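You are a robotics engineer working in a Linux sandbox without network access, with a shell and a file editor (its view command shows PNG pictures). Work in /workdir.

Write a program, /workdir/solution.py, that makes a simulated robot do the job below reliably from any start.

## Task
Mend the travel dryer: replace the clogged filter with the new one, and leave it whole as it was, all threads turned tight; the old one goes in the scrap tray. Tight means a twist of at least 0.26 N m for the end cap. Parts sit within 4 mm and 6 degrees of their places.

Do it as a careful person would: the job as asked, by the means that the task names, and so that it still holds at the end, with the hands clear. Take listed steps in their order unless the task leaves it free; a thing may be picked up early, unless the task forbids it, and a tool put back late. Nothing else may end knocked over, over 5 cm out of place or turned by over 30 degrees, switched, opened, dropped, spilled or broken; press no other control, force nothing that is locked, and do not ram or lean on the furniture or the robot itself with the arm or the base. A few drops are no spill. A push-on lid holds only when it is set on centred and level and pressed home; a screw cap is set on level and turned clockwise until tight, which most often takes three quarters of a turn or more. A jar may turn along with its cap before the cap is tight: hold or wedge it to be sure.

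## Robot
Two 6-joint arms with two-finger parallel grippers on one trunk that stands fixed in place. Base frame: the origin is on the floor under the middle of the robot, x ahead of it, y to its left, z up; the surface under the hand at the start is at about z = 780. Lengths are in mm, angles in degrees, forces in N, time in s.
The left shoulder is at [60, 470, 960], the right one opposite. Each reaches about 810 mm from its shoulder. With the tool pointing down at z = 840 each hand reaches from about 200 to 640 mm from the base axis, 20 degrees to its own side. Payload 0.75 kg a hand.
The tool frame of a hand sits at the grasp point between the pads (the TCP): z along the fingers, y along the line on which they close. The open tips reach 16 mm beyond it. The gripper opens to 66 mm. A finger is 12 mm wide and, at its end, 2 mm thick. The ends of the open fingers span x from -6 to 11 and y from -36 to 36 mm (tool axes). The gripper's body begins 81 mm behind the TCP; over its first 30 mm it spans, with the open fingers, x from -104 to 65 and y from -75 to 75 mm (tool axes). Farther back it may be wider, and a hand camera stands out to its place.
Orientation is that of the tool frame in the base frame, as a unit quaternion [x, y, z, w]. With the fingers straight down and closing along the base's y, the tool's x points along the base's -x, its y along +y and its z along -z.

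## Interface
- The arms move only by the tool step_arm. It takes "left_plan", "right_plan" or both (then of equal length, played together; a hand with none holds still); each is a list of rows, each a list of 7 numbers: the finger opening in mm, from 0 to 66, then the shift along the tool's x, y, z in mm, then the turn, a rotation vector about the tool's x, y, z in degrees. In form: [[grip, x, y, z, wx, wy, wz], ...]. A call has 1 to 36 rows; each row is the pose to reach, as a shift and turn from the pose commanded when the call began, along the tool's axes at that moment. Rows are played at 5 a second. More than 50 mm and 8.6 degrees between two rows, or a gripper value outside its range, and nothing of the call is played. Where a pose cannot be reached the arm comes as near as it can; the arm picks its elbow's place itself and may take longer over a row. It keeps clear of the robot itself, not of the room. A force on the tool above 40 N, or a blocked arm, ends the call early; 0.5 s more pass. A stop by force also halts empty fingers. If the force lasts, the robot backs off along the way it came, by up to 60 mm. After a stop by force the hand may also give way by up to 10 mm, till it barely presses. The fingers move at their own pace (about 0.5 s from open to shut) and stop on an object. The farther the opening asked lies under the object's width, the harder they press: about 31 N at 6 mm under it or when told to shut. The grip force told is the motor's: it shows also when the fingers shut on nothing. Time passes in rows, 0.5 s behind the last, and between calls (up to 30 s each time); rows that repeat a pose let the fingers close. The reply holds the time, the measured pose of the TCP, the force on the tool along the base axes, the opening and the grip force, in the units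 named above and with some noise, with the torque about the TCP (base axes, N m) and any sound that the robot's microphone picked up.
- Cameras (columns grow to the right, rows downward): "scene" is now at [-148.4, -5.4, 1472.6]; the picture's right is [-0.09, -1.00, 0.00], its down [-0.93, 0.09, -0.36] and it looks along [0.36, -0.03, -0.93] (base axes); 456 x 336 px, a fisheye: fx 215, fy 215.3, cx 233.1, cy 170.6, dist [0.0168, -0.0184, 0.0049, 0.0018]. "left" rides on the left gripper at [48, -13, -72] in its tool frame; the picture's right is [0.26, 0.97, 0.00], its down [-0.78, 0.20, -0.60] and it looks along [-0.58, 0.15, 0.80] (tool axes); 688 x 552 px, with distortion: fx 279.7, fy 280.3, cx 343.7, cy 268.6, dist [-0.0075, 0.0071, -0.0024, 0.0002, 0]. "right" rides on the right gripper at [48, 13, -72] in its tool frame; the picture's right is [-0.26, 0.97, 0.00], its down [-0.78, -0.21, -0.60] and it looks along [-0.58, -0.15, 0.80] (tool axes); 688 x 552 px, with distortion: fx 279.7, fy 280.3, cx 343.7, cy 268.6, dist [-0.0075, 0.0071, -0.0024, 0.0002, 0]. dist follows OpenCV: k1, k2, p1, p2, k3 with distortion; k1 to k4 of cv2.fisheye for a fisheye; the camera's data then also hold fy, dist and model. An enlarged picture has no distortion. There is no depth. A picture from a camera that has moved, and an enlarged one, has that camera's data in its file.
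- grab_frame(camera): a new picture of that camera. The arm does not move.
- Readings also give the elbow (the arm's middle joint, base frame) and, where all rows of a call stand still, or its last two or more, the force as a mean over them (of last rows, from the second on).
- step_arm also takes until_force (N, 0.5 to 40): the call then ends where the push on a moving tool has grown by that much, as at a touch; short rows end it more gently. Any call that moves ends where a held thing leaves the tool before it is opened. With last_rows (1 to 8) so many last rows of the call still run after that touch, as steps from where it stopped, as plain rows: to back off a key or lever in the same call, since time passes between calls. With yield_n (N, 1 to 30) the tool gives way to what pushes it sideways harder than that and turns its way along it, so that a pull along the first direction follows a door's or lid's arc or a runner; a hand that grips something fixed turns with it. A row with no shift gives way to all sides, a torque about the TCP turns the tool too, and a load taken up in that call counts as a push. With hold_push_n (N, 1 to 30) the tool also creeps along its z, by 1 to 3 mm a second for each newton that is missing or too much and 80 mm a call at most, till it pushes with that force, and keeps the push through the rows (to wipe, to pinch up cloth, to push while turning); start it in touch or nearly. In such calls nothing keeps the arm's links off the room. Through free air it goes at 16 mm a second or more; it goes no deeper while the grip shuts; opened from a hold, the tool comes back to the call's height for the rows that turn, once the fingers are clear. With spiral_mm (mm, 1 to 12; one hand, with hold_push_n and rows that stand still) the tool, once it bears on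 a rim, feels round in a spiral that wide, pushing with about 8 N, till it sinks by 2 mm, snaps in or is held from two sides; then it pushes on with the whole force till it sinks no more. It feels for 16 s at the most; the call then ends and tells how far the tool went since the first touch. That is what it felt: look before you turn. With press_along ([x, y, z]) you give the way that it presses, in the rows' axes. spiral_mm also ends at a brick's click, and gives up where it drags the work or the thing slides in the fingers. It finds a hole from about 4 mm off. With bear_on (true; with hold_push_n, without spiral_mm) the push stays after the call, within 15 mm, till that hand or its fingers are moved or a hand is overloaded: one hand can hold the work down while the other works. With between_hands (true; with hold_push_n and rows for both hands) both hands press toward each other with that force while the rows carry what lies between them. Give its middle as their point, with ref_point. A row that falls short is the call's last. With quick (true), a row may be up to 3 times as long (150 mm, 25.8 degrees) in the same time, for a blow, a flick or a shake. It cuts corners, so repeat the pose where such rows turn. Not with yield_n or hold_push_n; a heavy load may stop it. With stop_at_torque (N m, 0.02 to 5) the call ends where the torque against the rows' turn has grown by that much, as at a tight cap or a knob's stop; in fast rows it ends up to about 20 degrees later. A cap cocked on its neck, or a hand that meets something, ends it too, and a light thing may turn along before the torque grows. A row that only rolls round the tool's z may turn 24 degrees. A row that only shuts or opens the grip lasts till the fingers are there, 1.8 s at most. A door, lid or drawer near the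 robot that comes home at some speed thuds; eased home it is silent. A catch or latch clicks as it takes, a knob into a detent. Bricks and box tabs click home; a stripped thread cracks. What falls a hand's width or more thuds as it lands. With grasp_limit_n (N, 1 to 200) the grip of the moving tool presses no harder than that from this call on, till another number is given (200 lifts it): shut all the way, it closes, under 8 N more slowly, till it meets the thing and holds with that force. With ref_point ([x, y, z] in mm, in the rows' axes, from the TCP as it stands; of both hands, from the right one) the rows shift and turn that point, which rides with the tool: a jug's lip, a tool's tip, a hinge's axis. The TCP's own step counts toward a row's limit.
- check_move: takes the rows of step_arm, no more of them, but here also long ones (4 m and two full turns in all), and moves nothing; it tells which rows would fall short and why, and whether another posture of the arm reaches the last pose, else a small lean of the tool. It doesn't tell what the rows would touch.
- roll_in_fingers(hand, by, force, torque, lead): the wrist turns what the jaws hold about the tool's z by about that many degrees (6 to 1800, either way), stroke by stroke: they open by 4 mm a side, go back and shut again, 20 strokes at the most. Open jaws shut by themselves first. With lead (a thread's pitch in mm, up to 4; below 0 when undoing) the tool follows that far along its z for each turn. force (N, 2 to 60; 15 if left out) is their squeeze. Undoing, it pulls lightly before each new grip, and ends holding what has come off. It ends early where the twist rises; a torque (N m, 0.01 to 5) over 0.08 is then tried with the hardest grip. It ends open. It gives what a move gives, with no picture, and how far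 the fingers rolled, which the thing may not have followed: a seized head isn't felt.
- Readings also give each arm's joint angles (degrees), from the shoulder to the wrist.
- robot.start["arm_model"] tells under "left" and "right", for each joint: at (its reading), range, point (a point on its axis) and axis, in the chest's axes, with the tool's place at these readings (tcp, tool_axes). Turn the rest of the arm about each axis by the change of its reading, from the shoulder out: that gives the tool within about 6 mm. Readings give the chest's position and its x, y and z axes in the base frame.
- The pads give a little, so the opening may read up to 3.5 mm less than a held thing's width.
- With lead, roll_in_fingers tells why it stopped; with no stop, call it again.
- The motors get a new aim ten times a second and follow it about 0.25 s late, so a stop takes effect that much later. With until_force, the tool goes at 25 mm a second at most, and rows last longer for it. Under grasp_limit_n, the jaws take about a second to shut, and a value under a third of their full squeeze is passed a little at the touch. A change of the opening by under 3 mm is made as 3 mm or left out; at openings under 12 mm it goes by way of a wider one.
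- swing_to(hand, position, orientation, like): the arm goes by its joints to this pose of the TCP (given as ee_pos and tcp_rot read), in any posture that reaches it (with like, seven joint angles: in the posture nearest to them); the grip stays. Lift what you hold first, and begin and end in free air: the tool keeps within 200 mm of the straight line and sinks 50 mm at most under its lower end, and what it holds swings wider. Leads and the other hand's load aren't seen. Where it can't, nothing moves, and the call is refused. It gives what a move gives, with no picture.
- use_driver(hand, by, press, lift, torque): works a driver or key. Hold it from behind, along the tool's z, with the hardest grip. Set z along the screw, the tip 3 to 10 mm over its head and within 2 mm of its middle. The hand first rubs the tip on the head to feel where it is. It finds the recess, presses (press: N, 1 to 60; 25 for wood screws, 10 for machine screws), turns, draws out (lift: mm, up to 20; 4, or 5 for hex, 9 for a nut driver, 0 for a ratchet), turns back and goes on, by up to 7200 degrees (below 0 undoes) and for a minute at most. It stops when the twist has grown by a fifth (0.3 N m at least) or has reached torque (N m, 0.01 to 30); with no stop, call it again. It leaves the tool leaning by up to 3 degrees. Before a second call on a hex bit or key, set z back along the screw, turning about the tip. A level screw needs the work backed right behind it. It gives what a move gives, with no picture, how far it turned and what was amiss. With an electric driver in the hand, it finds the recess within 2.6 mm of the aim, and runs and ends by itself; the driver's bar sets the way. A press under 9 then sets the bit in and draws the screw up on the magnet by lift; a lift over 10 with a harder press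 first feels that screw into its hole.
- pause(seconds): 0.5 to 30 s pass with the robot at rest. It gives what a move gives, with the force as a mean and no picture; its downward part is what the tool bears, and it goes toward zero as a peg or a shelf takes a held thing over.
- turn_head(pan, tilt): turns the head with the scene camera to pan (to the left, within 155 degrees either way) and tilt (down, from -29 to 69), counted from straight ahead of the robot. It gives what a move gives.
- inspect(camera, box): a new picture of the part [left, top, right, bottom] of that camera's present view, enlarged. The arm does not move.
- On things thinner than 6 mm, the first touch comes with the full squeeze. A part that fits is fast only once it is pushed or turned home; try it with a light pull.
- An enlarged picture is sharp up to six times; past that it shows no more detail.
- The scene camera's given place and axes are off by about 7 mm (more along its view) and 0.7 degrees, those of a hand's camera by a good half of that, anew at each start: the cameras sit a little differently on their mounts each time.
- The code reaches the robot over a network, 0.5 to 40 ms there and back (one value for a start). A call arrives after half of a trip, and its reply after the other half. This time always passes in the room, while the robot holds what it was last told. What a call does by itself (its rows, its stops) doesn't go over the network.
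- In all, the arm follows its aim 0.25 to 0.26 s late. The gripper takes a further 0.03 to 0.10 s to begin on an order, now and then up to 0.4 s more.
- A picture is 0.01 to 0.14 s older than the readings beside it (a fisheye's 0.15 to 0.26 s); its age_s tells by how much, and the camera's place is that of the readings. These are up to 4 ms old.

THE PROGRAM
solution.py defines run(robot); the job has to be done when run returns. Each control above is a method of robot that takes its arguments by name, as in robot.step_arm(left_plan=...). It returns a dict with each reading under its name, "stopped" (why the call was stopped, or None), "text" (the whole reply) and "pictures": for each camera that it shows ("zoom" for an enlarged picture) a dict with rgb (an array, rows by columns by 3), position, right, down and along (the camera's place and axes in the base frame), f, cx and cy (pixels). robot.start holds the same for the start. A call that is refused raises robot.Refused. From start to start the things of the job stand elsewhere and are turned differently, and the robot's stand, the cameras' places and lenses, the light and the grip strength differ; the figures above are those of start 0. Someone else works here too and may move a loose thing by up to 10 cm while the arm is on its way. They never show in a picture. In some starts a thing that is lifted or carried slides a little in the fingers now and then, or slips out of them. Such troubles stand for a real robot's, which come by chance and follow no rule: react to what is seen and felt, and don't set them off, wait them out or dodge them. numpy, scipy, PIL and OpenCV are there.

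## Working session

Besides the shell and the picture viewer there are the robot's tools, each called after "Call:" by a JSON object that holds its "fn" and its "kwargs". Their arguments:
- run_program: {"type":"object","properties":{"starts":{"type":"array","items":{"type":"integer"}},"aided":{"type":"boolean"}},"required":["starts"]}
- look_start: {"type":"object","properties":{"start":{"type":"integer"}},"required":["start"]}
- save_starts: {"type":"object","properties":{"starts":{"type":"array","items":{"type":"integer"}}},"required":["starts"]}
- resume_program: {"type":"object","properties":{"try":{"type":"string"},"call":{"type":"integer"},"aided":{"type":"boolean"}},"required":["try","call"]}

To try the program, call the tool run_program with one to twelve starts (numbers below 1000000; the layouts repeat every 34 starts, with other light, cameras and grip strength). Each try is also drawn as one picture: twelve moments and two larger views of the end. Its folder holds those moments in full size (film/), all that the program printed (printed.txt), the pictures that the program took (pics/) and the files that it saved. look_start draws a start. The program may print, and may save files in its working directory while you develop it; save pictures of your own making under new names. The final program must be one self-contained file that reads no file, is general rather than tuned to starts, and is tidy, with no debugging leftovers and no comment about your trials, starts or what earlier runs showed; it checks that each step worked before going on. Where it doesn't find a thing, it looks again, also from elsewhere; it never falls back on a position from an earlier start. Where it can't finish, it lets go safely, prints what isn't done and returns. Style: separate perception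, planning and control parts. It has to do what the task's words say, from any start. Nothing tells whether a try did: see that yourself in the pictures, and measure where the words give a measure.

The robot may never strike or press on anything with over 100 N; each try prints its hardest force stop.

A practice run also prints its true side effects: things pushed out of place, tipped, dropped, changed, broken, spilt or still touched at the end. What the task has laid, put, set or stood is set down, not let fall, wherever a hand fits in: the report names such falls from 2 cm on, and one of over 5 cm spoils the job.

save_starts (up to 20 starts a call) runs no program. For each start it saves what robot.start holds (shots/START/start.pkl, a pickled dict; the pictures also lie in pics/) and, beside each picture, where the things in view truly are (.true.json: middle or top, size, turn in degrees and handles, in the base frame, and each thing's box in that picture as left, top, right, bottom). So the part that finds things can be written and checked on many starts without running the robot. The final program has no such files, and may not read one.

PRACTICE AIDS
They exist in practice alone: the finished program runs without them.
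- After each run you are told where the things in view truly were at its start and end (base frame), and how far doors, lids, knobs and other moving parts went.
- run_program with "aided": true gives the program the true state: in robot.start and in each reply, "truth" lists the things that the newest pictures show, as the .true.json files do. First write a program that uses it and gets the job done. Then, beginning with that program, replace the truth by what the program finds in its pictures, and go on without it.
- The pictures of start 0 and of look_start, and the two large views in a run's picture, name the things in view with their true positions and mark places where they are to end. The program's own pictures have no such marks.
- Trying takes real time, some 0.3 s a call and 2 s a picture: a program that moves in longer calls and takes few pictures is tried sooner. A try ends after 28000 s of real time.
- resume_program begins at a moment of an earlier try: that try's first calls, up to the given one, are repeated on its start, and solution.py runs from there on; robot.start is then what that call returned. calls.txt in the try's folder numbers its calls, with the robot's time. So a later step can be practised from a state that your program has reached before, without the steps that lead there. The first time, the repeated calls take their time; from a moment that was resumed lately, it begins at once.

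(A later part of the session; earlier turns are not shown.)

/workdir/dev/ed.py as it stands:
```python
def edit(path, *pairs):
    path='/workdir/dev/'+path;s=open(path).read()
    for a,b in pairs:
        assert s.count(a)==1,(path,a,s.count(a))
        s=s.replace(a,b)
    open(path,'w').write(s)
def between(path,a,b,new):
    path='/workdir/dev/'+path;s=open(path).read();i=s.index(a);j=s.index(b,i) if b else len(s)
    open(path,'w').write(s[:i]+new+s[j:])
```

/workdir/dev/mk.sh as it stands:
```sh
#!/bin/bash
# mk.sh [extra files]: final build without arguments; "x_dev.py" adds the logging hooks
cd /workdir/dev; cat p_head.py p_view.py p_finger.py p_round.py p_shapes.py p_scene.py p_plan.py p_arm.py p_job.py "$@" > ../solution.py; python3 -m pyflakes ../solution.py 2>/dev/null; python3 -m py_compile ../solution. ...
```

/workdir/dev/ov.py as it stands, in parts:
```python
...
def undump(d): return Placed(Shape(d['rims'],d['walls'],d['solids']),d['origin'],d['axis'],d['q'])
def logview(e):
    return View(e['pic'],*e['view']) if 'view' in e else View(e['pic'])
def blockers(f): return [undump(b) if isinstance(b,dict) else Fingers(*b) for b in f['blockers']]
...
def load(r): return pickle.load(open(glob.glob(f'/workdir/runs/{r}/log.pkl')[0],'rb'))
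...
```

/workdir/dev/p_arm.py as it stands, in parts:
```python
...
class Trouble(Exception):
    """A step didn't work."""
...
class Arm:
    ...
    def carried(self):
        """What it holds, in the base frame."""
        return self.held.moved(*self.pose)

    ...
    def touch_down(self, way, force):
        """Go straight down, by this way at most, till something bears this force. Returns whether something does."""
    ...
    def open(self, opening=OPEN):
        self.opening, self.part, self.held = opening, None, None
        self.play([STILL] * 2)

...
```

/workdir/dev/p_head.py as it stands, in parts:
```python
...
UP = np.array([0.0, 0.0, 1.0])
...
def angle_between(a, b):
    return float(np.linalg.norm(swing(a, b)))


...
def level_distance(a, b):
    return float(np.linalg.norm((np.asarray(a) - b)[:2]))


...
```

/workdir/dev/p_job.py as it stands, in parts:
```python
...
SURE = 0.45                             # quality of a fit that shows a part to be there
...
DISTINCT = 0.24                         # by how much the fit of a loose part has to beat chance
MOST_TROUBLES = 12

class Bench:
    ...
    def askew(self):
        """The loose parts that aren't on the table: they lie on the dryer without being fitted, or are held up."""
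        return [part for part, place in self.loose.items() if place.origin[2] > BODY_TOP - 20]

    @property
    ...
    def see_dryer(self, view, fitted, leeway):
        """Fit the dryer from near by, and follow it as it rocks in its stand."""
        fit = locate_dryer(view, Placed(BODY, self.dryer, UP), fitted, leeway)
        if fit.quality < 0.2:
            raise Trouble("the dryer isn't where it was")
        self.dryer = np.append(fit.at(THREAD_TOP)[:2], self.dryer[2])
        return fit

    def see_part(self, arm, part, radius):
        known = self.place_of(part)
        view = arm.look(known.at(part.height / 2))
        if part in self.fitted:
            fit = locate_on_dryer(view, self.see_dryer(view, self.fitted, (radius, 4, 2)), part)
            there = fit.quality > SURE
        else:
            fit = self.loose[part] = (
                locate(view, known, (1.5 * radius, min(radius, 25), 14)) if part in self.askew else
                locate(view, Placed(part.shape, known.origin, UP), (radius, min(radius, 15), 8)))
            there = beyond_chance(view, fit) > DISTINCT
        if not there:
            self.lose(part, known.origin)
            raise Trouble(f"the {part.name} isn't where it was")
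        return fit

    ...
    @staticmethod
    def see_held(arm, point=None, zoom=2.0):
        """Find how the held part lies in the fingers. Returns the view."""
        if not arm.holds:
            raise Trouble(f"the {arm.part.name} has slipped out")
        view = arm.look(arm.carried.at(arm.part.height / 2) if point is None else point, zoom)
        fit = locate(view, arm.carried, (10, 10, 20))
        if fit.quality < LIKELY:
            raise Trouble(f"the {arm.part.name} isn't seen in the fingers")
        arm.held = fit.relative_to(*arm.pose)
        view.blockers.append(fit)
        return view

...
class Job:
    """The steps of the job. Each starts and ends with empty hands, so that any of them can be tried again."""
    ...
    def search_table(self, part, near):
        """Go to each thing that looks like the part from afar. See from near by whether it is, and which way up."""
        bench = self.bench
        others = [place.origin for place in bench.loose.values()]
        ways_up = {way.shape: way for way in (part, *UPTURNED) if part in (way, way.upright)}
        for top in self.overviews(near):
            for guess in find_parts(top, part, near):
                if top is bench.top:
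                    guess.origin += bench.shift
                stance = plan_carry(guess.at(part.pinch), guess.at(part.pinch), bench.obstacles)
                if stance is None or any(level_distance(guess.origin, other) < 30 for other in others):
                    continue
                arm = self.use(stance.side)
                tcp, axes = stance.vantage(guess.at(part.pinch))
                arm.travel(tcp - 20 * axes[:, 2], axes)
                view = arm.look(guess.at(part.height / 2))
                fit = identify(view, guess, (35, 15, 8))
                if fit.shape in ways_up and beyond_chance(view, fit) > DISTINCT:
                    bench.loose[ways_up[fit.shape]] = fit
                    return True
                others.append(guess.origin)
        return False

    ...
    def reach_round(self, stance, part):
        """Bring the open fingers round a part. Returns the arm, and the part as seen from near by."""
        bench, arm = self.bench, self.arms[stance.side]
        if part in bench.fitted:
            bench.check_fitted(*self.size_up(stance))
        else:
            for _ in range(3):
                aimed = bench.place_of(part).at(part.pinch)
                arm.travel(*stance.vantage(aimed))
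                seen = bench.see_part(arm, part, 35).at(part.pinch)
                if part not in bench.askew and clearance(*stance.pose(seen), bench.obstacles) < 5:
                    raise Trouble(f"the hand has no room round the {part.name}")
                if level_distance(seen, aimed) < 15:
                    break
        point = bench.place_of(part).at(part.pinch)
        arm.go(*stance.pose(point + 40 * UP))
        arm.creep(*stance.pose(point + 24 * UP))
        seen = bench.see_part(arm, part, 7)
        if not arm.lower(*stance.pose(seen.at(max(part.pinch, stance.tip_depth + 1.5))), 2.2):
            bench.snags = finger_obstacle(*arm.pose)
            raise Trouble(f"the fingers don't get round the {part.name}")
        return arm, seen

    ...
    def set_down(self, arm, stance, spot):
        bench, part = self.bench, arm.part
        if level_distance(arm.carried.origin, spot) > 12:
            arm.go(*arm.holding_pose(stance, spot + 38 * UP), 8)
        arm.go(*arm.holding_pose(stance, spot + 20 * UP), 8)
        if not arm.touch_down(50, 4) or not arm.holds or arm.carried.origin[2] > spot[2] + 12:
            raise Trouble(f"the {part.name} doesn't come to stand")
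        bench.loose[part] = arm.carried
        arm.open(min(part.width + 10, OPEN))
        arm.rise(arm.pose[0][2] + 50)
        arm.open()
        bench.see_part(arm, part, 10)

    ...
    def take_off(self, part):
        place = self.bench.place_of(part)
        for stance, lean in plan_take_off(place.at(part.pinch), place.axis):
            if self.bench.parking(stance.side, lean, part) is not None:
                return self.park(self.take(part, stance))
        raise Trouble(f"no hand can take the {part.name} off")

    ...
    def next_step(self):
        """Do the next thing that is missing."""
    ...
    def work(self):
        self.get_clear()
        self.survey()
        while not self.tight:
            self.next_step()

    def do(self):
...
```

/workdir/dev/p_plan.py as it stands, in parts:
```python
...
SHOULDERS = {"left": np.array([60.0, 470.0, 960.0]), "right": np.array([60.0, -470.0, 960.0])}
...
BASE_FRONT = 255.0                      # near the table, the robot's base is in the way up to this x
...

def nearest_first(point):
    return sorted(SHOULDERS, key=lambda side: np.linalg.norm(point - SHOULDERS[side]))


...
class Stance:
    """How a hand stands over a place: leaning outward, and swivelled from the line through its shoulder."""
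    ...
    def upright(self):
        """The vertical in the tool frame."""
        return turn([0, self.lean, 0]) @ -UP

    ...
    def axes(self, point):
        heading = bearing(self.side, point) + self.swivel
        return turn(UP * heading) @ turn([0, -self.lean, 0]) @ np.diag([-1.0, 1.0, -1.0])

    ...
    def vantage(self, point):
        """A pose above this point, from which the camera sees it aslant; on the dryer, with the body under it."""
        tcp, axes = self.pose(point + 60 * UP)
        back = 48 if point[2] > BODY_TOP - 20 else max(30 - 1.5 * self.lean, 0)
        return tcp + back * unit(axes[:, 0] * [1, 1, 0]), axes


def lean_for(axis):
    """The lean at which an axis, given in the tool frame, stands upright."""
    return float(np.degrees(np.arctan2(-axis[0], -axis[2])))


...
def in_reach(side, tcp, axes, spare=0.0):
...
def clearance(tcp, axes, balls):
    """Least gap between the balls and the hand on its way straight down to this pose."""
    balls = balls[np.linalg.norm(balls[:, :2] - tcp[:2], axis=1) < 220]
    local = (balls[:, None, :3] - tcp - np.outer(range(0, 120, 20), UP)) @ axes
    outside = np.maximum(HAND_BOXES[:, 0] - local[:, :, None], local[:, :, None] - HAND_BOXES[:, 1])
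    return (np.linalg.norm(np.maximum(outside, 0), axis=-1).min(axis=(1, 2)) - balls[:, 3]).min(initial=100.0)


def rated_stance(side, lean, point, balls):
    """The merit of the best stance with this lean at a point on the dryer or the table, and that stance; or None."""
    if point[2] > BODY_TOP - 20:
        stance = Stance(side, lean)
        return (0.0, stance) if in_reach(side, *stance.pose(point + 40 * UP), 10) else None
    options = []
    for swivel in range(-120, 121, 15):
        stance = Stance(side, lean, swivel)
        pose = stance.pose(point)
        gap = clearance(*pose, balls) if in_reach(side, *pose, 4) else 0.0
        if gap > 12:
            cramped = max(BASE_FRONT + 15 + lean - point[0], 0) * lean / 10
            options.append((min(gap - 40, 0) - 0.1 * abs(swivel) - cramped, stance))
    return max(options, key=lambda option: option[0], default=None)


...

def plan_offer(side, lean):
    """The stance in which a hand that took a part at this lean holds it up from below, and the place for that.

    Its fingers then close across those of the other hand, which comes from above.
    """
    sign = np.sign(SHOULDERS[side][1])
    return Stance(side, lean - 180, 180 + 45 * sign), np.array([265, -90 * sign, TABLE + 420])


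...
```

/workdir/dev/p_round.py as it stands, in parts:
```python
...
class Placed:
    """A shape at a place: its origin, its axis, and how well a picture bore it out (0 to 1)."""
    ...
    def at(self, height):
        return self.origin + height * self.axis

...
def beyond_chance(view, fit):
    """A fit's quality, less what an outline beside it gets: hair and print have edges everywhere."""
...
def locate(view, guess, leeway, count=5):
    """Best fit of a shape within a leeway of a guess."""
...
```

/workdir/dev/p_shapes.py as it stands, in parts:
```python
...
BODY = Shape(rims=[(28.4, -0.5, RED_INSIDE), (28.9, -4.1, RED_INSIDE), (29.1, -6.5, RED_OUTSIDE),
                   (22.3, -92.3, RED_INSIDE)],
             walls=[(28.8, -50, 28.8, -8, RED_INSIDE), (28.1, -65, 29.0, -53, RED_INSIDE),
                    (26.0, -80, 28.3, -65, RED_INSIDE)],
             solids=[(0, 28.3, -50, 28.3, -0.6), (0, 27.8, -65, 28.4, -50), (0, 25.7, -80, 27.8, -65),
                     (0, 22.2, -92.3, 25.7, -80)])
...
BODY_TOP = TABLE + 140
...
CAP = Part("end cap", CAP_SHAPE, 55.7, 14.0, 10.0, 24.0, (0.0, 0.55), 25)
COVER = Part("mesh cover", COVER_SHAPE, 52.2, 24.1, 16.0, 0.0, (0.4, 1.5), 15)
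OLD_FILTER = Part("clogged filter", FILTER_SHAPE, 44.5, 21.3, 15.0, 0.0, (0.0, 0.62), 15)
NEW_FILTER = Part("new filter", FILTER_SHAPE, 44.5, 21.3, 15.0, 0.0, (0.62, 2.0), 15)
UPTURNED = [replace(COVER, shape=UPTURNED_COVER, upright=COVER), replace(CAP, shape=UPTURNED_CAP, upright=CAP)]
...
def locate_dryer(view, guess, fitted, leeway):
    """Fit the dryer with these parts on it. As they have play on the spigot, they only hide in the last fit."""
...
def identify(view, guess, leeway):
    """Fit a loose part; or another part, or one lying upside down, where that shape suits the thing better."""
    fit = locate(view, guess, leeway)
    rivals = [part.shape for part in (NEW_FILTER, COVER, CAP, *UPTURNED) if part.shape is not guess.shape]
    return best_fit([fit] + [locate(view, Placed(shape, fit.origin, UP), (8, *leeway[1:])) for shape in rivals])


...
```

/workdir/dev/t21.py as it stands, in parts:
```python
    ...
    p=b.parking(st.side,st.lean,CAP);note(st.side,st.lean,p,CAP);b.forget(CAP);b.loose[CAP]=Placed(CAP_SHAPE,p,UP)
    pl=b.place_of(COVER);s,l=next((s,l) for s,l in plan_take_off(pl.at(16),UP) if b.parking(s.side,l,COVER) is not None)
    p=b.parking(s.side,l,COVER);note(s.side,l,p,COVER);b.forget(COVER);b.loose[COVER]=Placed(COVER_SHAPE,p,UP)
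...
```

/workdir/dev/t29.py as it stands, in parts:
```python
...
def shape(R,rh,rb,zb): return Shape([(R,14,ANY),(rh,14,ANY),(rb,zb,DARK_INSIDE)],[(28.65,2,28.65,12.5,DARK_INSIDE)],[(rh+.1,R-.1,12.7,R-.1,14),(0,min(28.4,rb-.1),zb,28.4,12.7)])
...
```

```bash
cd /workdir/dev; mkdir -p v072; cp p_*.py v072/; python3 - <<'EOF'
exec(open('ed.py').read())
edit('p_plan.py',
('''def nearest_first(point):''','''def aloft(point):
    """Whether a point is up on the dryer or higher, rather than down on the table."""
    return point[2] > BODY_TOP - 20


def nearest_first(point):'''),
('back = 48 if point[2] > BODY_TOP - 20 else','back = 48 if aloft(point) else'),
)
between('p_plan.py','def rated_stance(','def plan_offer(','''def stance_merit(stance, point, balls):
    """How well a stance suits a point on the dryer or the table: 0 at best, -inf where it won't do."""
    if aloft(point):
        return -0.3 * abs(stance.swivel) if in_reach(stance.side, *stance.pose(point + 40 * UP), 10) else -np.inf
    pose = stance.pose(point)
    gap = clearance(*pose, balls) if in_reach(stance.side, *pose, 4) else 0.0
    cramped = max(BASE_FRONT + 15 + stance.lean - point[0], 0) * stance.lean / 10
    return min(gap - 40, 0) - 0.1 * abs(stance.swivel) - cramped if gap > 12 else -np.inf


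def rated_stance(side, lean, point, balls):
    """The merit of the best stance with this lean at a point, and that stance; or None."""
    stances = [Stance(side, lean, swivel) for swivel in ([0] if aloft(point) else range(-120, 121, 15))]
    best = max(((stance_merit(stance, point, balls), stance) for stance in stances), key=lambda option: option[0])
    return best if best[0] > -np.inf else None


def plan_carry(source, target, balls, least_lean=0):
    """The stance in which to take a part at one point so that it can be set upright at another, or None."""
    options = []
    for side in SHOULDERS:
        for lean in range(least_lean, 41, 5):
            take, put = (rated_stance(side, lean, point, balls) for point in (source, target))
            if take and put:
                options.append((take[0] + put[0] - 0.4 * abs(lean - 20), take[1]))
    return max(options, key=lambda option: option[0], default=(0, None))[1]


def plan_take_off(point, axis, balls):
    """Stances that take up a part with this axis, best first, each with the lean that then has the part upright.

    A part that lies askew is gripped across its slant.
    """
    options = []
    for side, lean, swivel in product(SHOULDERS, range(0, 41, 10), range(-120, 121, 10)):
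        stance = Stance(side, lean, swivel)
        held = axis @ stance.axes(point)
        if abs(held[1]) < 0.15 and -5 < lean_for(held) < 45:
            cost = abs(lean - 21) + 100 * abs(held[1]) + nearest_first(point).index(side)
            options.append((cost - stance_merit(stance, point, balls), stance, lean_for(held)))
    return [option[1:] for option in sorted(options, key=lambda option: option[0]) if option[0] < np.inf]


''')
edit('p_job.py',
('''        """The loose parts that aren't on the table: they lie on the dryer without being fitted, or are held up."""
        return [part for part, place in self.loose.items() if place.origin[2] > BODY_TOP - 20]
''','''        """The loose parts that lie on the dryer without being fitted, or are still needed and lie aslant."""
        return [part for part, place in self.loose.items()
                if aloft(place.origin) or part is not OLD_FILTER and angle_between(place.axis, UP) > 9]
'''),
('''        fit = locate_dryer(view, Placed(BODY, self.dryer, UP), fitted, leeway)
        if fit.quality < 0.2:
            raise Trouble("the dryer isn't where it was")
''','''        fit = locate_dryer(view, Placed(BODY, self.dryer, UP), fitted, leeway)
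        if fit.quality < 0.2:
            fit = locate_dryer(view, Placed(BODY, self.dryer, UP), fitted, np.multiply(leeway, 2.5))
            if fit.quality < SURE:
                raise Trouble("the dryer isn't where it was")
'''),
('''            fit = self.loose[part] = (
                locate(view, known, (1.5 * radius, min(radius, 25), 14)) if part in self.askew else
                locate(view, Placed(part.shape, known.origin, UP), (radius, min(radius, 15), 8)))
''','''            leeway = (1.5 * radius, min(radius, 25), 14) if aloft(known.origin) else (radius, min(radius, 15), 10)
            fit = self.loose[part] = locate(view, known, leeway)
'''),
('''    def see_held(arm, point=None, zoom=2.0):''','''    def see_held(arm, point=None, zoom=2.0, slide=10):'''),
('''locate(view, arm.carried, (10, 10, 20))''','''locate(view, arm.carried, (10, slide, 20))'''),
('identify(view, guess, (35, 15, 8))','identify(view, guess, (35, 15, 25))'),
('if part not in bench.askew and clearance(','if not aloft(seen) and clearance('),
('''        if not arm.touch_down(50, 4) or not arm.holds or arm.carried.origin[2] > spot[2] + 12:
            raise''','''        borne = arm.touch_down(50, 4) and arm.holds
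        if borne and arm.carried.origin[2] > spot[2] + 12:
            bench.see_held(arm, slide=25)
        if not borne or arm.carried.origin[2] > spot[2] + 12:
            raise'''),
('plan_take_off(place.at(part.pinch), place.axis):','plan_take_off(place.at(part.pinch), place.axis, self.bench.obstacles):'),
('''        while not self.tight:
            self.next_step()
''','''        for _ in range(MOST_STEPS):
            if not self.tight:
                self.next_step()
'''),
('MOST_TROUBLES = 12','MOST_TROUBLES, MOST_STEPS = 12, 30'),
)
EOF
sed -i 's/plan_take_off(pl.at(16),UP)/plan_take_off(pl.at(16),UP,b.obstacles)/' t21.py
./mk.sh; cat > t34.py <<'EOF'
import sys; sys.argv=sys.argv[:1]
exec(open('/workdir/dev/ov.py').read())
from multiprocessing import Pool
cv2.setNumThreads(1)
N={'end cap':CAP,'mesh cover':COVER,'new filter':NEW_FILTER,'clogged filter':OLD_FILTER}
def one(d):
    out=[]
    try: L=pickle.load(open(d,'rb'))
    except Exception: return out
    for k,e in enumerate(L):
        for f in e['fits']:
            if f['who']!='search_table' or f['fit']['origin'][2]>810: continue
            hit=[n for n in N if n in e['truth'] and level_distance(e['truth'][n]['centre'],f['fit']['origin'])<20]
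            v=logview(e);v.blockers=blockers(f);g=undump(f['guess'])
            g.shape=next(P.shape for P in (CAP,COVER,NEW_FILTER) if P.shape.rims==g.shape.rims)
            r=[]
            for tl in (8,25):
                a=identify(v,g,(35,15,tl));nm=next(P.name+'^'*bool(P.upright) for P in (CAP,COVER,NEW_FILTER,*UPTURNED) if P.shape is a.shape)
                r.append((nm,round(a.quality,2),round(float(beyond_chance(v,a)),2),round(angle_between(a.axis,UP),1)))
            out.append((d.split('/')[-2],k,hit[0] if hit else None,e['truth'][hit[0]].get('tilt') if hit else None,*r))
    return out
R=sum(Pool(4).map(one,sorted(glob.glob('/workdir/runs/0[3-7]*/log.pkl'))),[])
print(len(R))
for r in R:
    if r[2] is None or r[4][0]!=r[5][0] or abs(r[4][3]-r[5][3])>1.5 or (r[3] or 0)>5 or r[5][3]>7: print(*r)
EOF
cat tl.py | head -20; nproc; time python3 t34.py
```

```text
"""dev helpers: load perception modules, logs, overlays"""
import pickle,glob,sys,time
for f in ('p_head','p_view','p_finger','p_round','p_shapes','p_scene'):
    exec(open(f'/workdir/dev/{f}.py').read())
np.set_printoptions(precision=2,suppress=True,linewidth=170)
def toolpose(r,h): return np.array(r[h+'_ee_pos']),Rotation.from_quat(r[h+'_tcp_rot']).as_matrix()
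def toolview(pic,r,h,mount=None):
    p,R=toolpose(r,h); ax=picture_axes(pic)@R
    if mount is None: return View(pic,R.T@(pic['position']-p),ax)
    return View(pic,mount[0],ax@mount[1])
def mount_of(pic,r,h):
    v=toolview(pic,r,h);a=v.axes.copy();p=v.position.copy();q=calibrate_mount(v,r[h+'_grip_width'])
    return (v.position,a.T@v.axes),q,v.position-p
def overlay(v,fits,s=1.0,g=1.5,txt=''):
    im=(255*(v.rgb[...,::-1]/255)**(1/g)).astype(np.uint8); im=cv2.resize(im,None,fx=s,fy=s,interpolation=cv2.INTER_CUBIC if s>1 else cv2.INTER_AREA)
    for k,f in enumerate(fits):
        P,u,n,c=f.edges(v)
        if not len(P): continue
        o,ct=find_edges(v,u,n,c,2)
        for x,oo,cc in zip(u,o,ct):
2
410
030_start3 52 mesh cover 0 ('mesh cover', 0.52, 0.37, 3.6) ('end cap', 0.54, 0.42, 5.9)
036_start11 57 None None ('new filter', 0.3, 0.11, 0.6) ('new filter', 0.32, 0.12, 3.7)
036_start11 58 None None ('end cap', 0.27, 0.11, 1.3) ('end cap', 0.27, 0.14, 2.8)
036_start11 60 None None ('end cap', 0.2, 0.11, 1.5) ('end cap', 0.2, 0.11, 4.1)
036_start11 63 None None ('new filter', 0.29, 0.09, 1.4) ('new filter', 0.3, 0.1, 5.3)
036_start11 65 None None ('mesh cover^', 0.08, 0.01, 0.8) ('mesh cover', 0.09, 0.02, 13.7)
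036_start11 67 None None ('mesh cover', 0.45, 0.09, 0.3) ('mesh cover', 0.42, 0.07, 7.3)
036_start11 68 None None ('mesh cover^', 0.49, 0.1, 1.9) ('mesh cover', 0.48, 0.09, 1.5)
036_start11 77 None None ('mesh cover', 0.3, 0.1, 1.3) ('mesh cover', 0.37, 0.09, 7.8)
036_start11 78 None None ('new filter', 0.29, 0.1, 1.6) ('new filter', 0.32, 0.11, 5.9)
036_start11 81 None None ('new filter', 0.2, 0.14, 2.5) ('new filter', 0.19, 0.14, 2.8)
036_start11 84 None None ('new filter', 0.0, 0.0, 0.0) ('new filter', 0.0, 0.0, 0.1)
036_start11 86 None None ('mesh cover^', 0.4, 0.05, 1.9) ('mesh cover^', 0.4, 0.06, 3.1)
036_start11 87 None None ('new filter', 0.13, 0.06, 0.6) ('new filter', 0.14, 0.08, 2.9)
036_start11 89 None None ('mesh cover', 0.19, 0.05, 2.8) ('mesh cover', 0.21, 0.06, 15.5)
036_start11 103 None None ('mesh cover^', 0.37, 0.05, 1.7) ('mesh cover^', 0.38, 0.06, 1.7)
036_start11 104 None None ('new filter', 0.35, 0.17, 0.8) ('new filter', 0.35, 0.17, 0.8)
036_start11 107 None None ('mesh cover^', 0.14, 0.06, 1.0) ('mesh cover^', 0.14, 0.05, 1.0)
036_start11 108 None None ('new filter', 0.1, 0.04, 1.2) ('mesh cover^', 0.13, 0.05, 4.7)
036_start11 112 None None ('mesh cover^', 0.42, 0.06, 2.1) ('mesh cover', 0.44, 0.1, 5.1)
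036_start11 114 None None ('mesh cover^', 0.16, 0.03, 0.9) ('mesh cover', 0.2, 0.06, 16.6)
036_start11 116 None None ('mesh cover', 0.39, 0.07, 3.3) ('end cap^', 0.38, 0.1, 7.6)
036_start11 117 None None ('end cap^', 0.06, 0.04, 0.3) ('end cap^', 0.06, 0.04, 0.9)
036_start11 130 None None ('mesh cover', 0.36, 0.05, 5.4) ('mesh cover^', 0.36, 0.07, 6.0)
036_start11 133 None None ('mesh cover^', 0.13, 0.04, 1.3) ('mesh cover^', 0.15, 0.08, 2.3)
036_start11 134 None None ('mesh cover^', 0.12, 0.06, 1.0) ('new filter', 0.13, 0.06, 2.6)
036_start11 135 None None ('new filter', 0.32, 0.1, 1.0) ('new filter', 0.36, 0.15, 2.6)
036_start11 138 None None ('mesh cover^', 0.07, 0.02, 0.2) ('mesh cover^', 0.08, 0.03, 2.2)
036_start11 139 None None ('end cap', 0.01, 0.0, 0.0) ('end cap', 0.01, 0.0, 0.4)
036_start11 141 None None ('mesh cover^', 0.39, 0.06, 2.8) ('mesh cover', 0.43, 0.09, 3.5)
036_start11 144 None None ('end cap^', 0.06, 0.04, 0.5) ('end cap^', 0.06, 0.04, 1.2)
036_start11 157 None None ('mesh cover', 0.32, 0.04, 2.6) ('mesh cover^', 0.38, 0.08, 7.9)
036_start11 160 None None ('new filter', 0.11, 0.03, 0.8) ('new filter', 0.12, 0.07, 4.4)
036_start11 163 None None ('end cap', 0.0, 0.0, 0.0) ('end cap', 0.07, 0.04, 1.1)
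036_start11 166 None None ('mesh cover', 0.39, 0.06, 1.8) ('mesh cover^', 0.44, 0.06, 4.2)
036_start11 168 None None ('end cap^', 0.05, 0.03, 0.0) ('end cap^', 0.06, 0.04, 2.0)
036_start11 181 None None ('end cap', 0.32, 0.09, 2.1) ('mesh cover', 0.32, 0.04, 12.2)
036_start11 184 None None ('new filter', 0.1, 0.03, 0.8) ('end cap^', 0.12, 0.07, 18.8)
036_start11 188 None None ('mesh cover', 0.32, 0.07, 3.2) ('mesh cover', 0.25, 0.05, 9.8)
036_start11 190 None None ('mesh cover', 0.16, 0.05, 2.0) ('mesh cover', 0.17, 0.04, 17.7)
036_start11 204 None None ('mesh cover^', 0.37, 0.06, 5.1) ('end cap', 0.39, 0.12, 4.2)
036_start11 207 None None ('mesh cover', 0.1, 0.05, 1.0) ('new filter', 0.11, 0.06, 4.2)
036_start11 211 None None ('mesh cover^', 0.38, 0.06, 2.1) ('mesh cover^', 0.36, 0.06, 7.0)
036_start11 218 None None ('mesh cover', 0.03, 0.01, 1.0) ('end cap', 0.03, 0.03, 19.1)
036_start11 219 None None ('mesh cover^', 0.02, 0.01, 1.6) ('mesh cover', 0.03, 0.02, 12.8)
036_start11 228 None None ('mesh cover^', 0.38, 0.07, 1.2) ('mesh cover^', 0.39, 0.05, 1.9)
036_start11 231 None None ('new filter', 0.11, 0.04, 0.5) ('mesh cover^', 0.13, 0.05, 4.8)
036_start11 234 None None ('mesh cover', 0.2, 0.05, 1.9) ('mesh cover', 0.24, 0.07, 13.2)
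036_start17 69 None None ('mesh cover^', 0.01, 0.0, 0.1) ('mesh cover', 0.01, 0.0, 1.4)
036_start17 70 None None ('mesh cover', 0.36, 0.15, 0.6) ('new filter', 0.35, 0.14, 2.3)
036_start17 72 None None ('new filter', 0.36, 0.17, 3.5) ('mesh cover^', 0.34, 0.11, 1.8)
036_start17 74 None None ('end cap', 0.08, 0.05, 2.2) ('mesh cover', 0.08, 0.05, 8.4)
036_start17 75 None None ('mesh cover^', 0.29, 0.06, 1.6) ('new filter', 0.3, 0.05, 10.7)
036_start17 81 None None ('new filter', 0.18, 0.12, 0.5) ('new filter', 0.16, 0.07, 4.3)
036_start17 84 None None ('mesh cover', 0.37, 0.16, 0.8) ('mesh cover^', 0.37, 0.12, 0.8)
036_start17 89 None None ('end cap^', 0.25, 0.05, 0.9) ('new filter', 0.39, 0.1, 12.1)
036_start17 90 None None ('mesh cover^', 0.09, 0.04, 1.3) ('new filter', 0.1, 0.06, 4.6)
036_start17 93 None None ('mesh cover^', 0.14, 0.07, 1.5) ('mesh cover^', 0.14, 0.07, 8.5)
036_start17 101 None None ('end cap', 0.05, 0.03, 0.3) ('end cap^', 0.08, 0.05, 7.0)
036_start17 102 None None ('mesh cover', 0.34, 0.12, 0.9) ('mesh cover^', 0.35, 0.09, 1.4)
036_start17 105 None None ('mesh cover^', 0.06, 0.04, 0.4) ('mesh cover^', 0.06, 0.04, 2.7)
036_start17 106 None None ('end cap', 0.09, 0.06, 0.4) ('mesh cover', 0.09, 0.05, 4.3)
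036_start17 109 None None ('new filter', 0.5, 0.07, 1.7) ('new filter', 0.52, 0.1, 6.3)
036_start17 116 None None ('mesh cover', 0.53, 0.12, 0.6) ('mesh cover', 0.54, 0.09, 1.5)
036_start17 124 None None ('mesh cover', 0.39, 0.06, 5.3) ('mesh cover', 0.41, 0.09, 10.2)
036_start17 125 None None ('new filter', 0.34, 0.13, 0.7) ('new filter', 0.35, 0.14, 0.9)
036_start17 126 None None ('new filter', 0.15, 0.12, 0.9) ('new filter', 0.15, 0.13, 1.9)
036_start17 127 None None ('mesh cover', 0.11, 0.07, 2.1) ('mesh cover', 0.11, 0.07, 14.5)
036_start17 133 None None ('mesh cover', 0.08, 0.03, 1.1) ('end cap', 0.07, 0.04, 4.1)
036_start17 134 None None ('mesh cover^', 0.46, 0.09, 1.7) ('end cap', 0.43, 0.13, 3.3)
036_start17 136 None None ('new filter', 0.18, 0.06, 0.6) ('end cap', 0.17, 0.05, 1.4)
036_start17 146 None None ('new filter', 0.14, 0.08, 1.8) ('new filter', 0.17, 0.12, 6.4)
036_start17 153 None None ('mesh cover^', 0.43, 0.09, 3.8) ('mesh cover^', 0.41, 0.06, 6.9)
036_start17 154 None None ('mesh cover', 0.1, 0.07, 3.1) ('mesh cover', 0.12, 0.08, 17.7)
036_start17 155 None None ('new filter', 0.14, 0.12, 0.2) ('new filter', 0.14, 0.12, 2.1)
036_start17 161 None None ('mesh cover^', 0.09, 0.05, 2.1) ('mesh cover^', 0.09, 0.05, 2.1)
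036_start17 162 None None ('mesh cover', 0.43, 0.08, 2.0) ('mesh cover', 0.42, 0.07, 2.5)
036_start17 164 None None ('new filter', 0.53, 0.15, 1.2) ('new filter', 0.54, 0.16, 1.5)
060_start300 26 mesh cover 180 ('mesh cover^', 0.73, 0.53, 0.4) ('mesh cover^', 0.73, 0.54, 0.4)
060_start300 27 None None ('end cap', 0.04, 0.02, 0.6) ('new filter', 0.06, 0.03, 3.7)
060_start300 30 None None ('mesh cover^', 0.0, 0.0, 0.0) ('mesh cover^', 0.0, 0.0, 0.1)
060_start300 33 None None ('new filter', 0.09, 0.02, 2.1) ('new filter', 0.08, 0.01, 10.1)
060_start300 34 None None ('mesh cover', 0.1, 0.05, 1.4) ('mesh cover^', 0.11, 0.05, 14.1)
060_start300 35 None None ('mesh cover^', 0.0, 0.0, 0.1) ('mesh cover^', 0.0, 0.0, 0.7)
060_start300 39 None None ('end cap', 0.26, 0.1, 0.6) ('end cap', 0.28, 0.11, 2.4)
060_start300 47 None None ('mesh cover^', 0.58, 0.06, 2.0) ('new filter', 0.56, 0.06, 1.5)
060_start300 54 mesh cover 180 ('mesh cover^', 0.75, 0.55, 0.7) ('mesh cover^', 0.73, 0.53, 0.5)
060_start300 55 None None ('new filter', 0.08, 0.04, 0.5) ('new filter', 0.07, 0.03, 3.4)
060_start300 58 None None ('end cap', 0.24, 0.08, 0.2) ('end cap', 0.24, 0.09, 3.3)
060_start300 61 None None ('mesh cover', 0.0, 0.0, 0.1) ('mesh cover', 0.0, 0.0, 0.3)
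060_start300 65 None None ('mesh cover', 0.0, 0.0, 0.1) ('mesh cover^', 0.0, 0.0, 0.4)
060_start300 72 None None ('end cap', 0.04, 0.02, 0.5) ('new filter', 0.05, 0.01, 4.4)
060_start300 81 mesh cover 180 ('mesh cover^', 0.73, 0.51, 0.5) ('mesh cover^', 0.73, 0.51, 0.5)
060_start300 82 None None ('end cap', 0.05, 0.03, 0.7) ('new filter', 0.05, 0.03, 1.3)
060_start300 88 None None ('mesh cover', 0.0, 0.0, 0.0) ('mesh cover', 0.0, 0.0, 0.1)
060_start300 91 None None ('end cap', 0.24, 0.07, 1.0) ('end cap', 0.27, 0.1, 5.0)
060_start300 92 None None ('mesh cover^', 0.0, 0.0, 0.0) ('mesh cover^', 0.0, 0.0, 0.1)
060_start300 97 None None ('mesh cover', 0.12, 0.1, 2.8) ('mesh cover', 0.13, 0.1, 3.4)
060_start300 99 None None ('mesh cover^', 0.04, 0.0, 0.5) ('mesh cover^', 0.04, 0.01, 2.1)
060_start300 108 mesh cover 180 ('mesh cover^', 0.72, 0.51, 0.5) ('mesh cover^', 0.72, 0.52, 0.7)
060_start300 109 None None ('new filter', 0.06, 0.03, 0.9) ('end cap', 0.06, 0.03, 4.3)
060_start300 112 None None ('end cap', 0.22, 0.07, 1.3) ('end cap', 0.24, 0.08, 1.8)
060_start300 114 None None ('mesh cover^', 0.0, 0.0, 0.0) ('mesh cover^', 0.0, 0.0, 0.2)
060_start300 117 None None ('end cap', 0.01, 0.01, 0.0) ('mesh cover^', 0.03, 0.01, 11.9)
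060_start300 121 None None ('mesh cover^', 0.0, 0.0, 0.0) ('mesh cover', 0.0, 0.0, 0.1)
060_start300 122 None None ('new filter', 0.19, 0.13, 2.0) ('mesh cover', 0.18, 0.11, 0.3)
060_start300 126 None None ('new filter', 0.08, 0.04, 3.0) ('new filter', 0.12, 0.08, 2.9)
060_start300 128 None None ('new filter', 0.09, 0.03, 0.7) ('new filter', 0.09, 0.02, 2.8)
060_start300 131 None None ('new filter', 0.6, 0.1, 1.1) ('new filter', 0.6, 0.1, 2.9)
060_start300 138 mesh cover 180 ('mesh cover^', 0.73, 0.53, 0.4) ('mesh cover^', 0.73, 0.53, 0.4)
060_start300 139 None None ('new filter', 0.06, 0.02, 0.6) ('new filter', 0.06, 0.03, 2.2)
060_start300 145 None None ('mesh cover', 0.0, 0.0, 0.0) ('mesh cover', 0.0, 0.0, 0.1)
060_start300 148 None None ('end cap', 0.22, 0.09, 0.4) ('end cap', 0.21, 0.07, 3.4)
060_start300 149 None None ('mesh cover', 0.0, 0.0, 0.0) ('mesh cover', 0.01, 0.01, 2.1)
060_start300 151 None None ('mesh cover', 0.19, 0.12, 1.3) ('mesh cover', 0.19, 0.12, 1.1)
060_start300 156 None None ('mesh cover^', 0.06, 0.01, 0.4) ('mesh cover^', 0.06, 0.01, 3.3)
060_start300 159 None None ('end cap^', 0.61, 0.12, 1.0) ('end cap', 0.63, 0.08, 10.4)
060_start300 162 None None ('new filter', 0.06, 0.04, 0.4) ('end cap', 0.05, 0.03, 0.3)
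060_start300 167 mesh cover 180 ('mesh cover^', 0.73, 0.52, 0.5) ('mesh cover^', 0.73, 0.52, 0.5)
060_start300 168 None None ('end cap', 0.06, 0.02, 0.7) ('new filter', 0.06, 0.02, 2.2)
060_start300 171 None None ('end cap', 0.27, 0.12, 0.7) ('end cap', 0.27, 0.11, 1.0)
060_start300 174 None None ('mesh cover', 0.0, 0.0, 0.0) ('mesh cover', 0.0, 0.0, 0.3)
060_start300 176 None None ('new filter', 0.58, 0.08, 0.5) ('mesh cover', 0.57, 0.09, 3.1)
060_start300 188 None None ('new filter', 0.06, 0.03, 0.3) ('end cap', 0.05, 0.03, 0.9)
060_start300 193 mesh cover 180 ('mesh cover^', 0.73, 0.52, 0.5) ('mesh cover^', 0.73, 0.52, 0.5)
060_start300 194 None None ('mesh cover^', 0.04, 0.01, 0.5) ('end cap', 0.05, 0.02, 4.8)
060_start300 200 None None ('mesh cover', 0.0, 0.0, 0.0) ('mesh cover', 0.0, 0.0, 0.1)
060_start300 202 mesh cover 180 ('mesh cover^', 0.76, 0.52, 0.4) ('mesh cover^', 0.76, 0.53, 0.4)
060_start300 204 None None ('mesh cover^', 0.11, 0.02, 1.8) ('mesh cover^', 0.11, 0.02, 9.0)
060_start300 206 None None ('mesh cover', 0.19, 0.12, 0.4) ('mesh cover', 0.2, 0.13, 0.5)
060_start300 213 None None ('mesh cover^', 0.6, 0.09, 0.7) ('new filter', 0.62, 0.12, 1.2)
060_start300 220 mesh cover 180 ('mesh cover^', 0.73, 0.53, 0.4) ('mesh cover^', 0.73, 0.53, 0.5)
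060_start300 221 None None ('new filter', 0.07, 0.04, 0.8) ('new filter', 0.07, 0.04, 1.8)
060_start300 227 None None ('end cap', 0.0, 0.0, 0.0) ('end cap', 0.0, 0.0, 0.2)
060_start300 230 None None ('new filter', 0.14, 0.06, 1.0) ('new filter', 0.41, 0.23, 0.8)
060_start300 231 None None ('mesh cover^', 0.01, 0.0, 0.0) ('mesh cover^', 0.01, 0.0, 0.2)
060_start300 233 None None ('end cap', 0.18, 0.12, 0.4) ('mesh cover', 0.2, 0.09, 0.8)
060_start300 240 None None ('mesh cover^', 0.56, 0.09, 1.9) ('end cap', 0.52, 0.12, 10.5)
060_start300 247 mesh cover 180 ('mesh cover^', 0.72, 0.52, 0.5) ('mesh cover^', 0.72, 0.52, 0.5)
060_start300 248 None None ('new filter', 0.06, 0.03, 1.0) ('new filter', 0.08, 0.04, 1.8)
060_start300 251 None None ('mesh cover^', 0.0, 0.0, 0.0) ('mesh cover^', 0.0, 0.0, 0.2)
060_start300 254 None None ('end cap', 0.0, 0.0, 0.0) ('mesh cover', 0.0, 0.0, 0.5)
060_start300 258 None None ('end cap', 0.27, 0.09, 0.6) ('end cap', 0.29, 0.11, 2.5)
060_start300 264 None None ('mesh cover^', 0.01, 0.0, 0.1) ('mesh cover^', 0.05, 0.01, 3.2)
060_start300 267 None None ('new filter', 0.49, 0.05, 1.7) ('new filter', 0.47, 0.06, 8.3)
060_start300 274 mesh cover 180 ('mesh cover^', 0.73, 0.53, 0.4) ('mesh cover^', 0.74, 0.53, 0.5)
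060_start300 275 None None ('new filter', 0.07, 0.05, 0.7) ('end cap', 0.06, 0.02, 2.7)
060_start300 278 None None ('mesh cover^', 0.01, 0.0, 0.0) ('mesh cover^', 0.01, 0.0, 0.3)
060_start300 281 None None ('mesh cover', 0.0, 0.0, 0.0) ('mesh cover', 0.0, 0.0, 0.3)
060_start300 282 None None ('end cap', 0.03, 0.02, 0.1) ('mesh cover^', 0.03, 0.02, 17.9)
060_start300 285 None None ('end cap', 0.25, 0.09, 0.9) ('end cap', 0.3, 0.13, 5.0)
060_start300 290 None None ('mesh cover', 0.6, 0.09, 1.3) ('mesh cover', 0.59, 0.1, 2.3)
060_start300 292 None None ('mesh cover', 0.11, 0.07, 0.5) ('new filter', 0.11, 0.05, 12.2)
060_start300 294 None None ('new filter', 0.03, 0.01, 0.7) ('mesh cover^', 0.04, 0.02, 1.7)
060_start300 297 None None ('new filter', 0.25, 0.08, 1.1) ('new filter', 0.28, 0.11, 7.7)
060_start300 304 mesh cover 180 ('mesh cover^', 0.73, 0.51, 0.5) ('mesh cover^', 0.72, 0.51, 0.5)
060_start300 305 None None ('new filter', 0.06, 0.02, 0.5) ('new filter', 0.07, 0.03, 3.0)
060_start300 309 None None ('mesh cover^', 0.0, 0.0, 0.0) ('mesh cover^', 0.0, 0.0, 0.1)
060_start300 311 None None ('mesh cover^', 0.29, 0.1, 2.8) ('end cap', 0.35, 0.18, 9.4)
060_start300 313 None None ('end cap', 0.15, 0.04, 0.9) ('mesh cover^', 0.13, 0.03, 8.7)
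060_start300 320 None None ('new filter', 0.14, 0.1, 2.6) ('new filter', 0.15, 0.12, 3.9)
060_start300 324 None None ('new filter', 0.58, 0.11, 1.4) ('mesh cover^', 0.57, 0.06, 1.2)
061_start322 25 mesh cover 180 ('mesh cover^', 0.65, 0.47, 0.7) ('mesh cover^', 0.65, 0.47, 0.7)
061_start322 57 None None ('mesh cover^', 0.08, 0.03, 0.1) ('mesh cover^', 0.09, 0.03, 8.5)
061_start322 60 None None ('mesh cover^', 0.01, 0.01, 0.0) ('mesh cover', 0.01, 0.01, 0.0)
061_start322 61 None None ('new filter', 0.13, 0.03, 0.5) ('end cap', 0.16, 0.05, 2.9)
061_start322 64 None None ('mesh cover^', 0.05, 0.03, 0.0) ('mesh cover^', 0.05, 0.03, 4.1)
061_start322 67 None None ('end cap', 0.2, 0.09, 1.0) ('new filter', 0.26, 0.04, 15.9)
061_start322 69 None None ('end cap', 0.55, 0.23, 1.2) ('end cap', 0.59, 0.23, 2.1)
061_start322 76 None None ('end cap^', 0.1, 0.07, 0.5) ('end cap^', 0.11, 0.08, 3.2)
061_start322 85 None None ('mesh cover^', 0.08, 0.03, 1.6) ('mesh cover^', 0.08, 0.03, 4.9)
061_start322 88 None None ('mesh cover^', 0.01, 0.0, 0.2) ('mesh cover^', 0.01, 0.01, 1.6)
061_start322 93 None None ('end cap', 0.19, 0.08, 0.5) ('mesh cover^', 0.2, 0.06, 5.3)
061_start322 96 None None ('end cap', 0.09, 0.06, 0.3) ('new filter', 0.12, 0.08, 8.2)
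061_start322 102 None None ('new filter', 0.51, 0.09, 2.1) ('new filter', 0.51, 0.09, 4.5)
061_start322 103 None None ('end cap^', 0.5, 0.14, 2.8) ('end cap', 0.6, 0.15, 1.4)
061_start322 104 None None ('new filter', 0.1, 0.06, 0.2) ('end cap^', 0.11, 0.08, 5.3)
061_start322 107 None None ('mesh cover^', 0.08, 0.03, 1.4) ('new filter', 0.2, 0.06, 6.9)
061_start322 114 None None ('new filter', 0.17, 0.09, 1.6) ('mesh cover^', 0.09, 0.03, 3.3)
061_start322 117 None None ('end cap', 0.15, 0.06, 0.7) ('mesh cover', 0.35, 0.1, 14.2)
061_start322 118 None None ('mesh cover^', 0.01, 0.01, 0.1) ('new filter', 0.08, 0.03, 2.0)
061_start322 123 None None ('new filter', 0.2, 0.07, 0.5) ('end cap', 0.21, 0.07, 4.2)
061_start322 124 None None ('mesh cover^', 0.09, 0.06, 2.4) ('new filter', 0.1, 0.06, 20.2)
061_start322 126 None None ('end cap', 0.2, 0.09, 0.6) ('end cap', 0.24, 0.13, 0.5)
061_start322 133 None None ('new filter', 0.51, 0.11, 1.8) ('end cap', 0.53, 0.14, 6.9)
061_start322 134 None None ('mesh cover^', 0.4, 0.07, 2.9) ('new filter', 0.37, 0.1, 11.4)
061_start322 135 None None ('mesh cover', 0.11, 0.07, 0.8) ('end cap^', 0.11, 0.09, 1.7)
061_start322 138 None None ('new filter', 0.18, 0.06, 0.8) ('new filter', 0.19, 0.06, 2.7)
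061_start322 145 None None ('end cap^', 0.08, 0.03, 0.3) ('mesh cover^', 0.09, 0.03, 4.1)
061_start322 150 None None ('mesh cover^', 0.01, 0.0, 0.1) ('mesh cover^', 0.01, 0.0, 1.1)
061_start322 153 None None ('mesh cover', 0.1, 0.06, 0.6) ('mesh cover', 0.09, 0.06, 0.8)
061_start322 155 None None ('end cap', 0.24, 0.12, 0.6) ('end cap', 0.27, 0.13, 4.0)
061_start322 162 None None ('mesh cover', 0.1, 0.06, 0.4) ('end cap^', 0.1, 0.08, 2.3)
061_start322 171 None None ('end cap^', 0.08, 0.03, 0.5) ('mesh cover^', 0.09, 0.03, 4.4)
061_start322 176 None None ('mesh cover^', 0.01, 0.0, 0.1) ('mesh cover^', 0.01, 0.0, 0.6)
061_start322 179 None None ('new filter', 0.09, 0.06, 0.5) ('end cap^', 0.09, 0.06, 2.4)
061_start322 181 None None ('end cap', 0.51, 0.14, 1.3) ('end cap', 0.51, 0.15, 4.5)
061_start322 185 None None ('mesh cover^', 0.07, 0.04, 3.1) ('end cap', 0.08, 0.05, 17.5)
061_start322 189 None None ('new filter', 0.52, 0.09, 2.2) ('new filter', 0.53, 0.09, 4.0)
061_start322 190 None None ('end cap^', 0.1, 0.07, 0.5) ('end cap^', 0.1, 0.07, 2.4)
061_start322 193 None None ('new filter', 0.19, 0.06, 0.8) ('mesh cover', 0.18, 0.06, 9.9)
061_start322 200 None None ('mesh cover^', 0.08, 0.03, 1.2) ('mesh cover^', 0.09, 0.04, 4.6)
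061_start322 203 None None ('mesh cover^', 0.14, 0.07, 2.8) ('new filter', 0.13, 0.06, 6.8)
061_start322 206 None None ('end cap', 0.13, 0.07, 0.7) ('end cap', 0.12, 0.05, 2.4)
061_start322 207 None None ('mesh cover', 0.11, 0.04, 0.2) ('mesh cover', 0.11, 0.04, 1.2)
061_start322 210 None None ('end cap', 0.06, 0.03, 0.4) ('mesh cover^', 0.06, 0.03, 2.7)
061_start322 215 None None ('new filter', 0.1, 0.02, 1.4) ('mesh cover^', 0.1, 0.05, 3.6)
061_start322 219 None None ('mesh cover', 0.51, 0.08, 1.3) ('new filter', 0.51, 0.1, 3.8)
061_start322 220 None None ('end cap^', 0.1, 0.07, 0.4) ('end cap^', 0.11, 0.08, 0.2)
061_start322 229 None None ('mesh cover^', 0.08, 0.02, 0.8) ('mesh cover^', 0.08, 0.03, 1.4)
061_start322 232 None None ('mesh cover', 0.01, 0.01, 0.1) ('mesh cover', 0.01, 0.01, 0.5)
061_start322 233 None None ('new filter', 0.13, 0.04, 1.6) ('new filter', 0.13, 0.04, 15.3)
061_start322 238 None None ('new filter', 0.45, 0.09, 1.4) ('new filter', 0.46, 0.1, 3.0)
061_start322 246 None None ('mesh cover', 0.49, 0.09, 1.9) ('end cap', 0.57, 0.18, 8.7)
061_start322 247 None None ('mesh cover^', 0.4, 0.05, 1.4) ('mesh cover^', 0.43, 0.09, 4.4)
061_start322 248 None None ('end cap^', 0.11, 0.08, 1.1) ('end cap^', 0.11, 0.08, 2.4)
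061_start322 257 None None ('end cap', 0.08, 0.06, 0.0) ('end cap^', 0.09, 0.04, 5.9)
061_start322 260 None None ('end cap', 0.15, 0.06, 1.6) ('new filter', 0.16, 0.04, 13.0)
061_start322 261 None None ('mesh cover', 0.01, 0.01, 0.0) ('mesh cover', 0.01, 0.01, 0.3)
061_start322 273 None None ('new filter', 0.38, 0.09, 1.1) ('mesh cover^', 0.4, 0.05, 0.8)
061_start322 274 None None ('end cap^', 0.1, 0.07, 1.4) ('end cap^', 0.11, 0.08, 3.3)
061_start322 283 None None ('mesh cover^', 0.08, 0.02, 0.4) ('mesh cover^', 0.08, 0.03, 1.0)
061_start322 286 None None ('mesh cover^', 0.01, 0.0, 0.1) ('mesh cover^', 0.01, 0.0, 1.6)
061_start322 287 None None ('mesh cover', 0.18, 0.07, 1.1) ('end cap^', 0.2, 0.06, 7.2)
061_start322 292 None None ('new filter', 0.2, 0.05, 1.0) ('end cap', 0.22, 0.09, 7.9)
061_start322 294 None None ('new filter', 0.21, 0.05, 0.6) ('end cap', 0.55, 0.2, 1.5)
061_start322 301 None None ('mesh cover^', 0.37, 0.03, 3.7) ('mesh cover^', 0.4, 0.07, 4.6)
061_start322 302 None None ('end cap', 0.5, 0.16, 1.1) ('end cap', 0.56, 0.08, 3.6)
061_start322 311 None None ('mesh cover^', 0.08, 0.03, 1.3) ('mesh cover^', 0.09, 0.03, 5.7)
061_start322 314 None None ('end cap', 0.11, 0.06, 1.2) ('end cap^', 0.11, 0.04, 9.3)
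061_start322 315 None None ('new filter', 0.09, 0.05, 0.1) ('new filter', 0.09, 0.05, 7.4)
061_start322 321 None None ('end cap^', 0.21, 0.08, 1.1) ('end cap^', 0.27, 0.11, 11.0)
061_start322 328 None None ('mesh cover', 0.51, 0.1, 1.7) ('mesh cover^', 0.51, 0.1, 6.3)
061_start322 329 None None ('new filter', 0.11, 0.06, 0.4) ('end cap^', 0.11, 0.09, 2.2)
062_start322 6 mesh cover 180 ('mesh cover^', 0.66, 0.48, 1.4) ('mesh cover^', 0.66, 0.48, 1.5)
066_start322 6 mesh cover 180 ('mesh cover^', 0.67, 0.48, 1.5) ('mesh cover^', 0.67, 0.48, 1.5)
068_start322 17 end cap 180 ('end cap^', 0.77, 0.72, 1.9) ('end cap^', 0.77, 0.73, 2.0)
069_start322 7 end cap 180 ('end cap^', 0.77, 0.71, 2.0) ('end cap^', 0.77, 0.71, 2.1)
070_start300 6 mesh cover 180 ('mesh cover^', 0.75, 0.52, 2.8) ('mesh cover^', 0.75, 0.52, 2.9)
071_start322 6 mesh cover 180 ('mesh cover^', 0.65, 0.47, 1.4) ('mesh cover^', 0.65, 0.48, 1.5)
072_start328 56 mesh cover 168 ('mesh cover^', 0.74, 0.54, 2.6) ('mesh cover^', 0.75, 0.54, 2.7)
072_start332 21 end cap 168 ('end cap^', 0.5, 0.44, 8.3) ('end cap^', 0.69, 0.63, 11.1)
072_start332 28 end cap 168 ('end cap^', 0.57, 0.51, 8.9) ('end cap^', 0.7, 0.64, 11.0)
072_start332 35 end cap 168 ('end cap^', 0.53, 0.47, 8.6) ('end cap^', 0.69, 0.63, 11.0)
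072_start332 42 end cap 168 ('end cap^', 0.53, 0.47, 8.3) ('end cap^', 0.69, 0.62, 11.0)
072_start332 49 end cap 168 ('end cap^', 0.54, 0.48, 8.8) ('end cap^', 0.68, 0.62, 11.0)
072_start332 56 end cap 168 ('end cap^', 0.51, 0.45, 8.5) ('end cap^', 0.69, 0.63, 11.1)
072_start332 63 end cap 168 ('end cap^', 0.56, 0.5, 8.8) ('end cap^', 0.68, 0.62, 11.0)
072_start332 70 end cap 168 ('end cap^', 0.57, 0.51, 8.8) ('end cap^', 0.71, 0.65, 11.1)
072_start332 77 end cap 168 ('end cap^', 0.53, 0.48, 8.5) ('end cap^', 0.7, 0.64, 11.1)
072_start332 84 end cap 168 ('end cap^', 0.51, 0.45, 8.7) ('end cap^', 0.69, 0.64, 11.0)
072_start332 91 end cap 168 ('end cap^', 0.52, 0.47, 8.4) ('end cap^', 0.68, 0.62, 11.0)
real	8m53.972s
user	17m10.095s
sys	0m5.301s
```

```bash
cd /workdir/dev
cat > y20.py <<'EOF'
def _run(robot):
    job = Job(robot); b = job.bench
    b.fitted = [OLD_FILTER, COVER]; job.screwed = 0.0
    b.lost = {CAP: np.array([292., 304, 843]), NEW_FILTER: None}
    job.do()
EOF
./mk.sh x_dev.py y20.py; ls ../runs | tail -3
```

```text
072_start335
072_start342
072_start343
```

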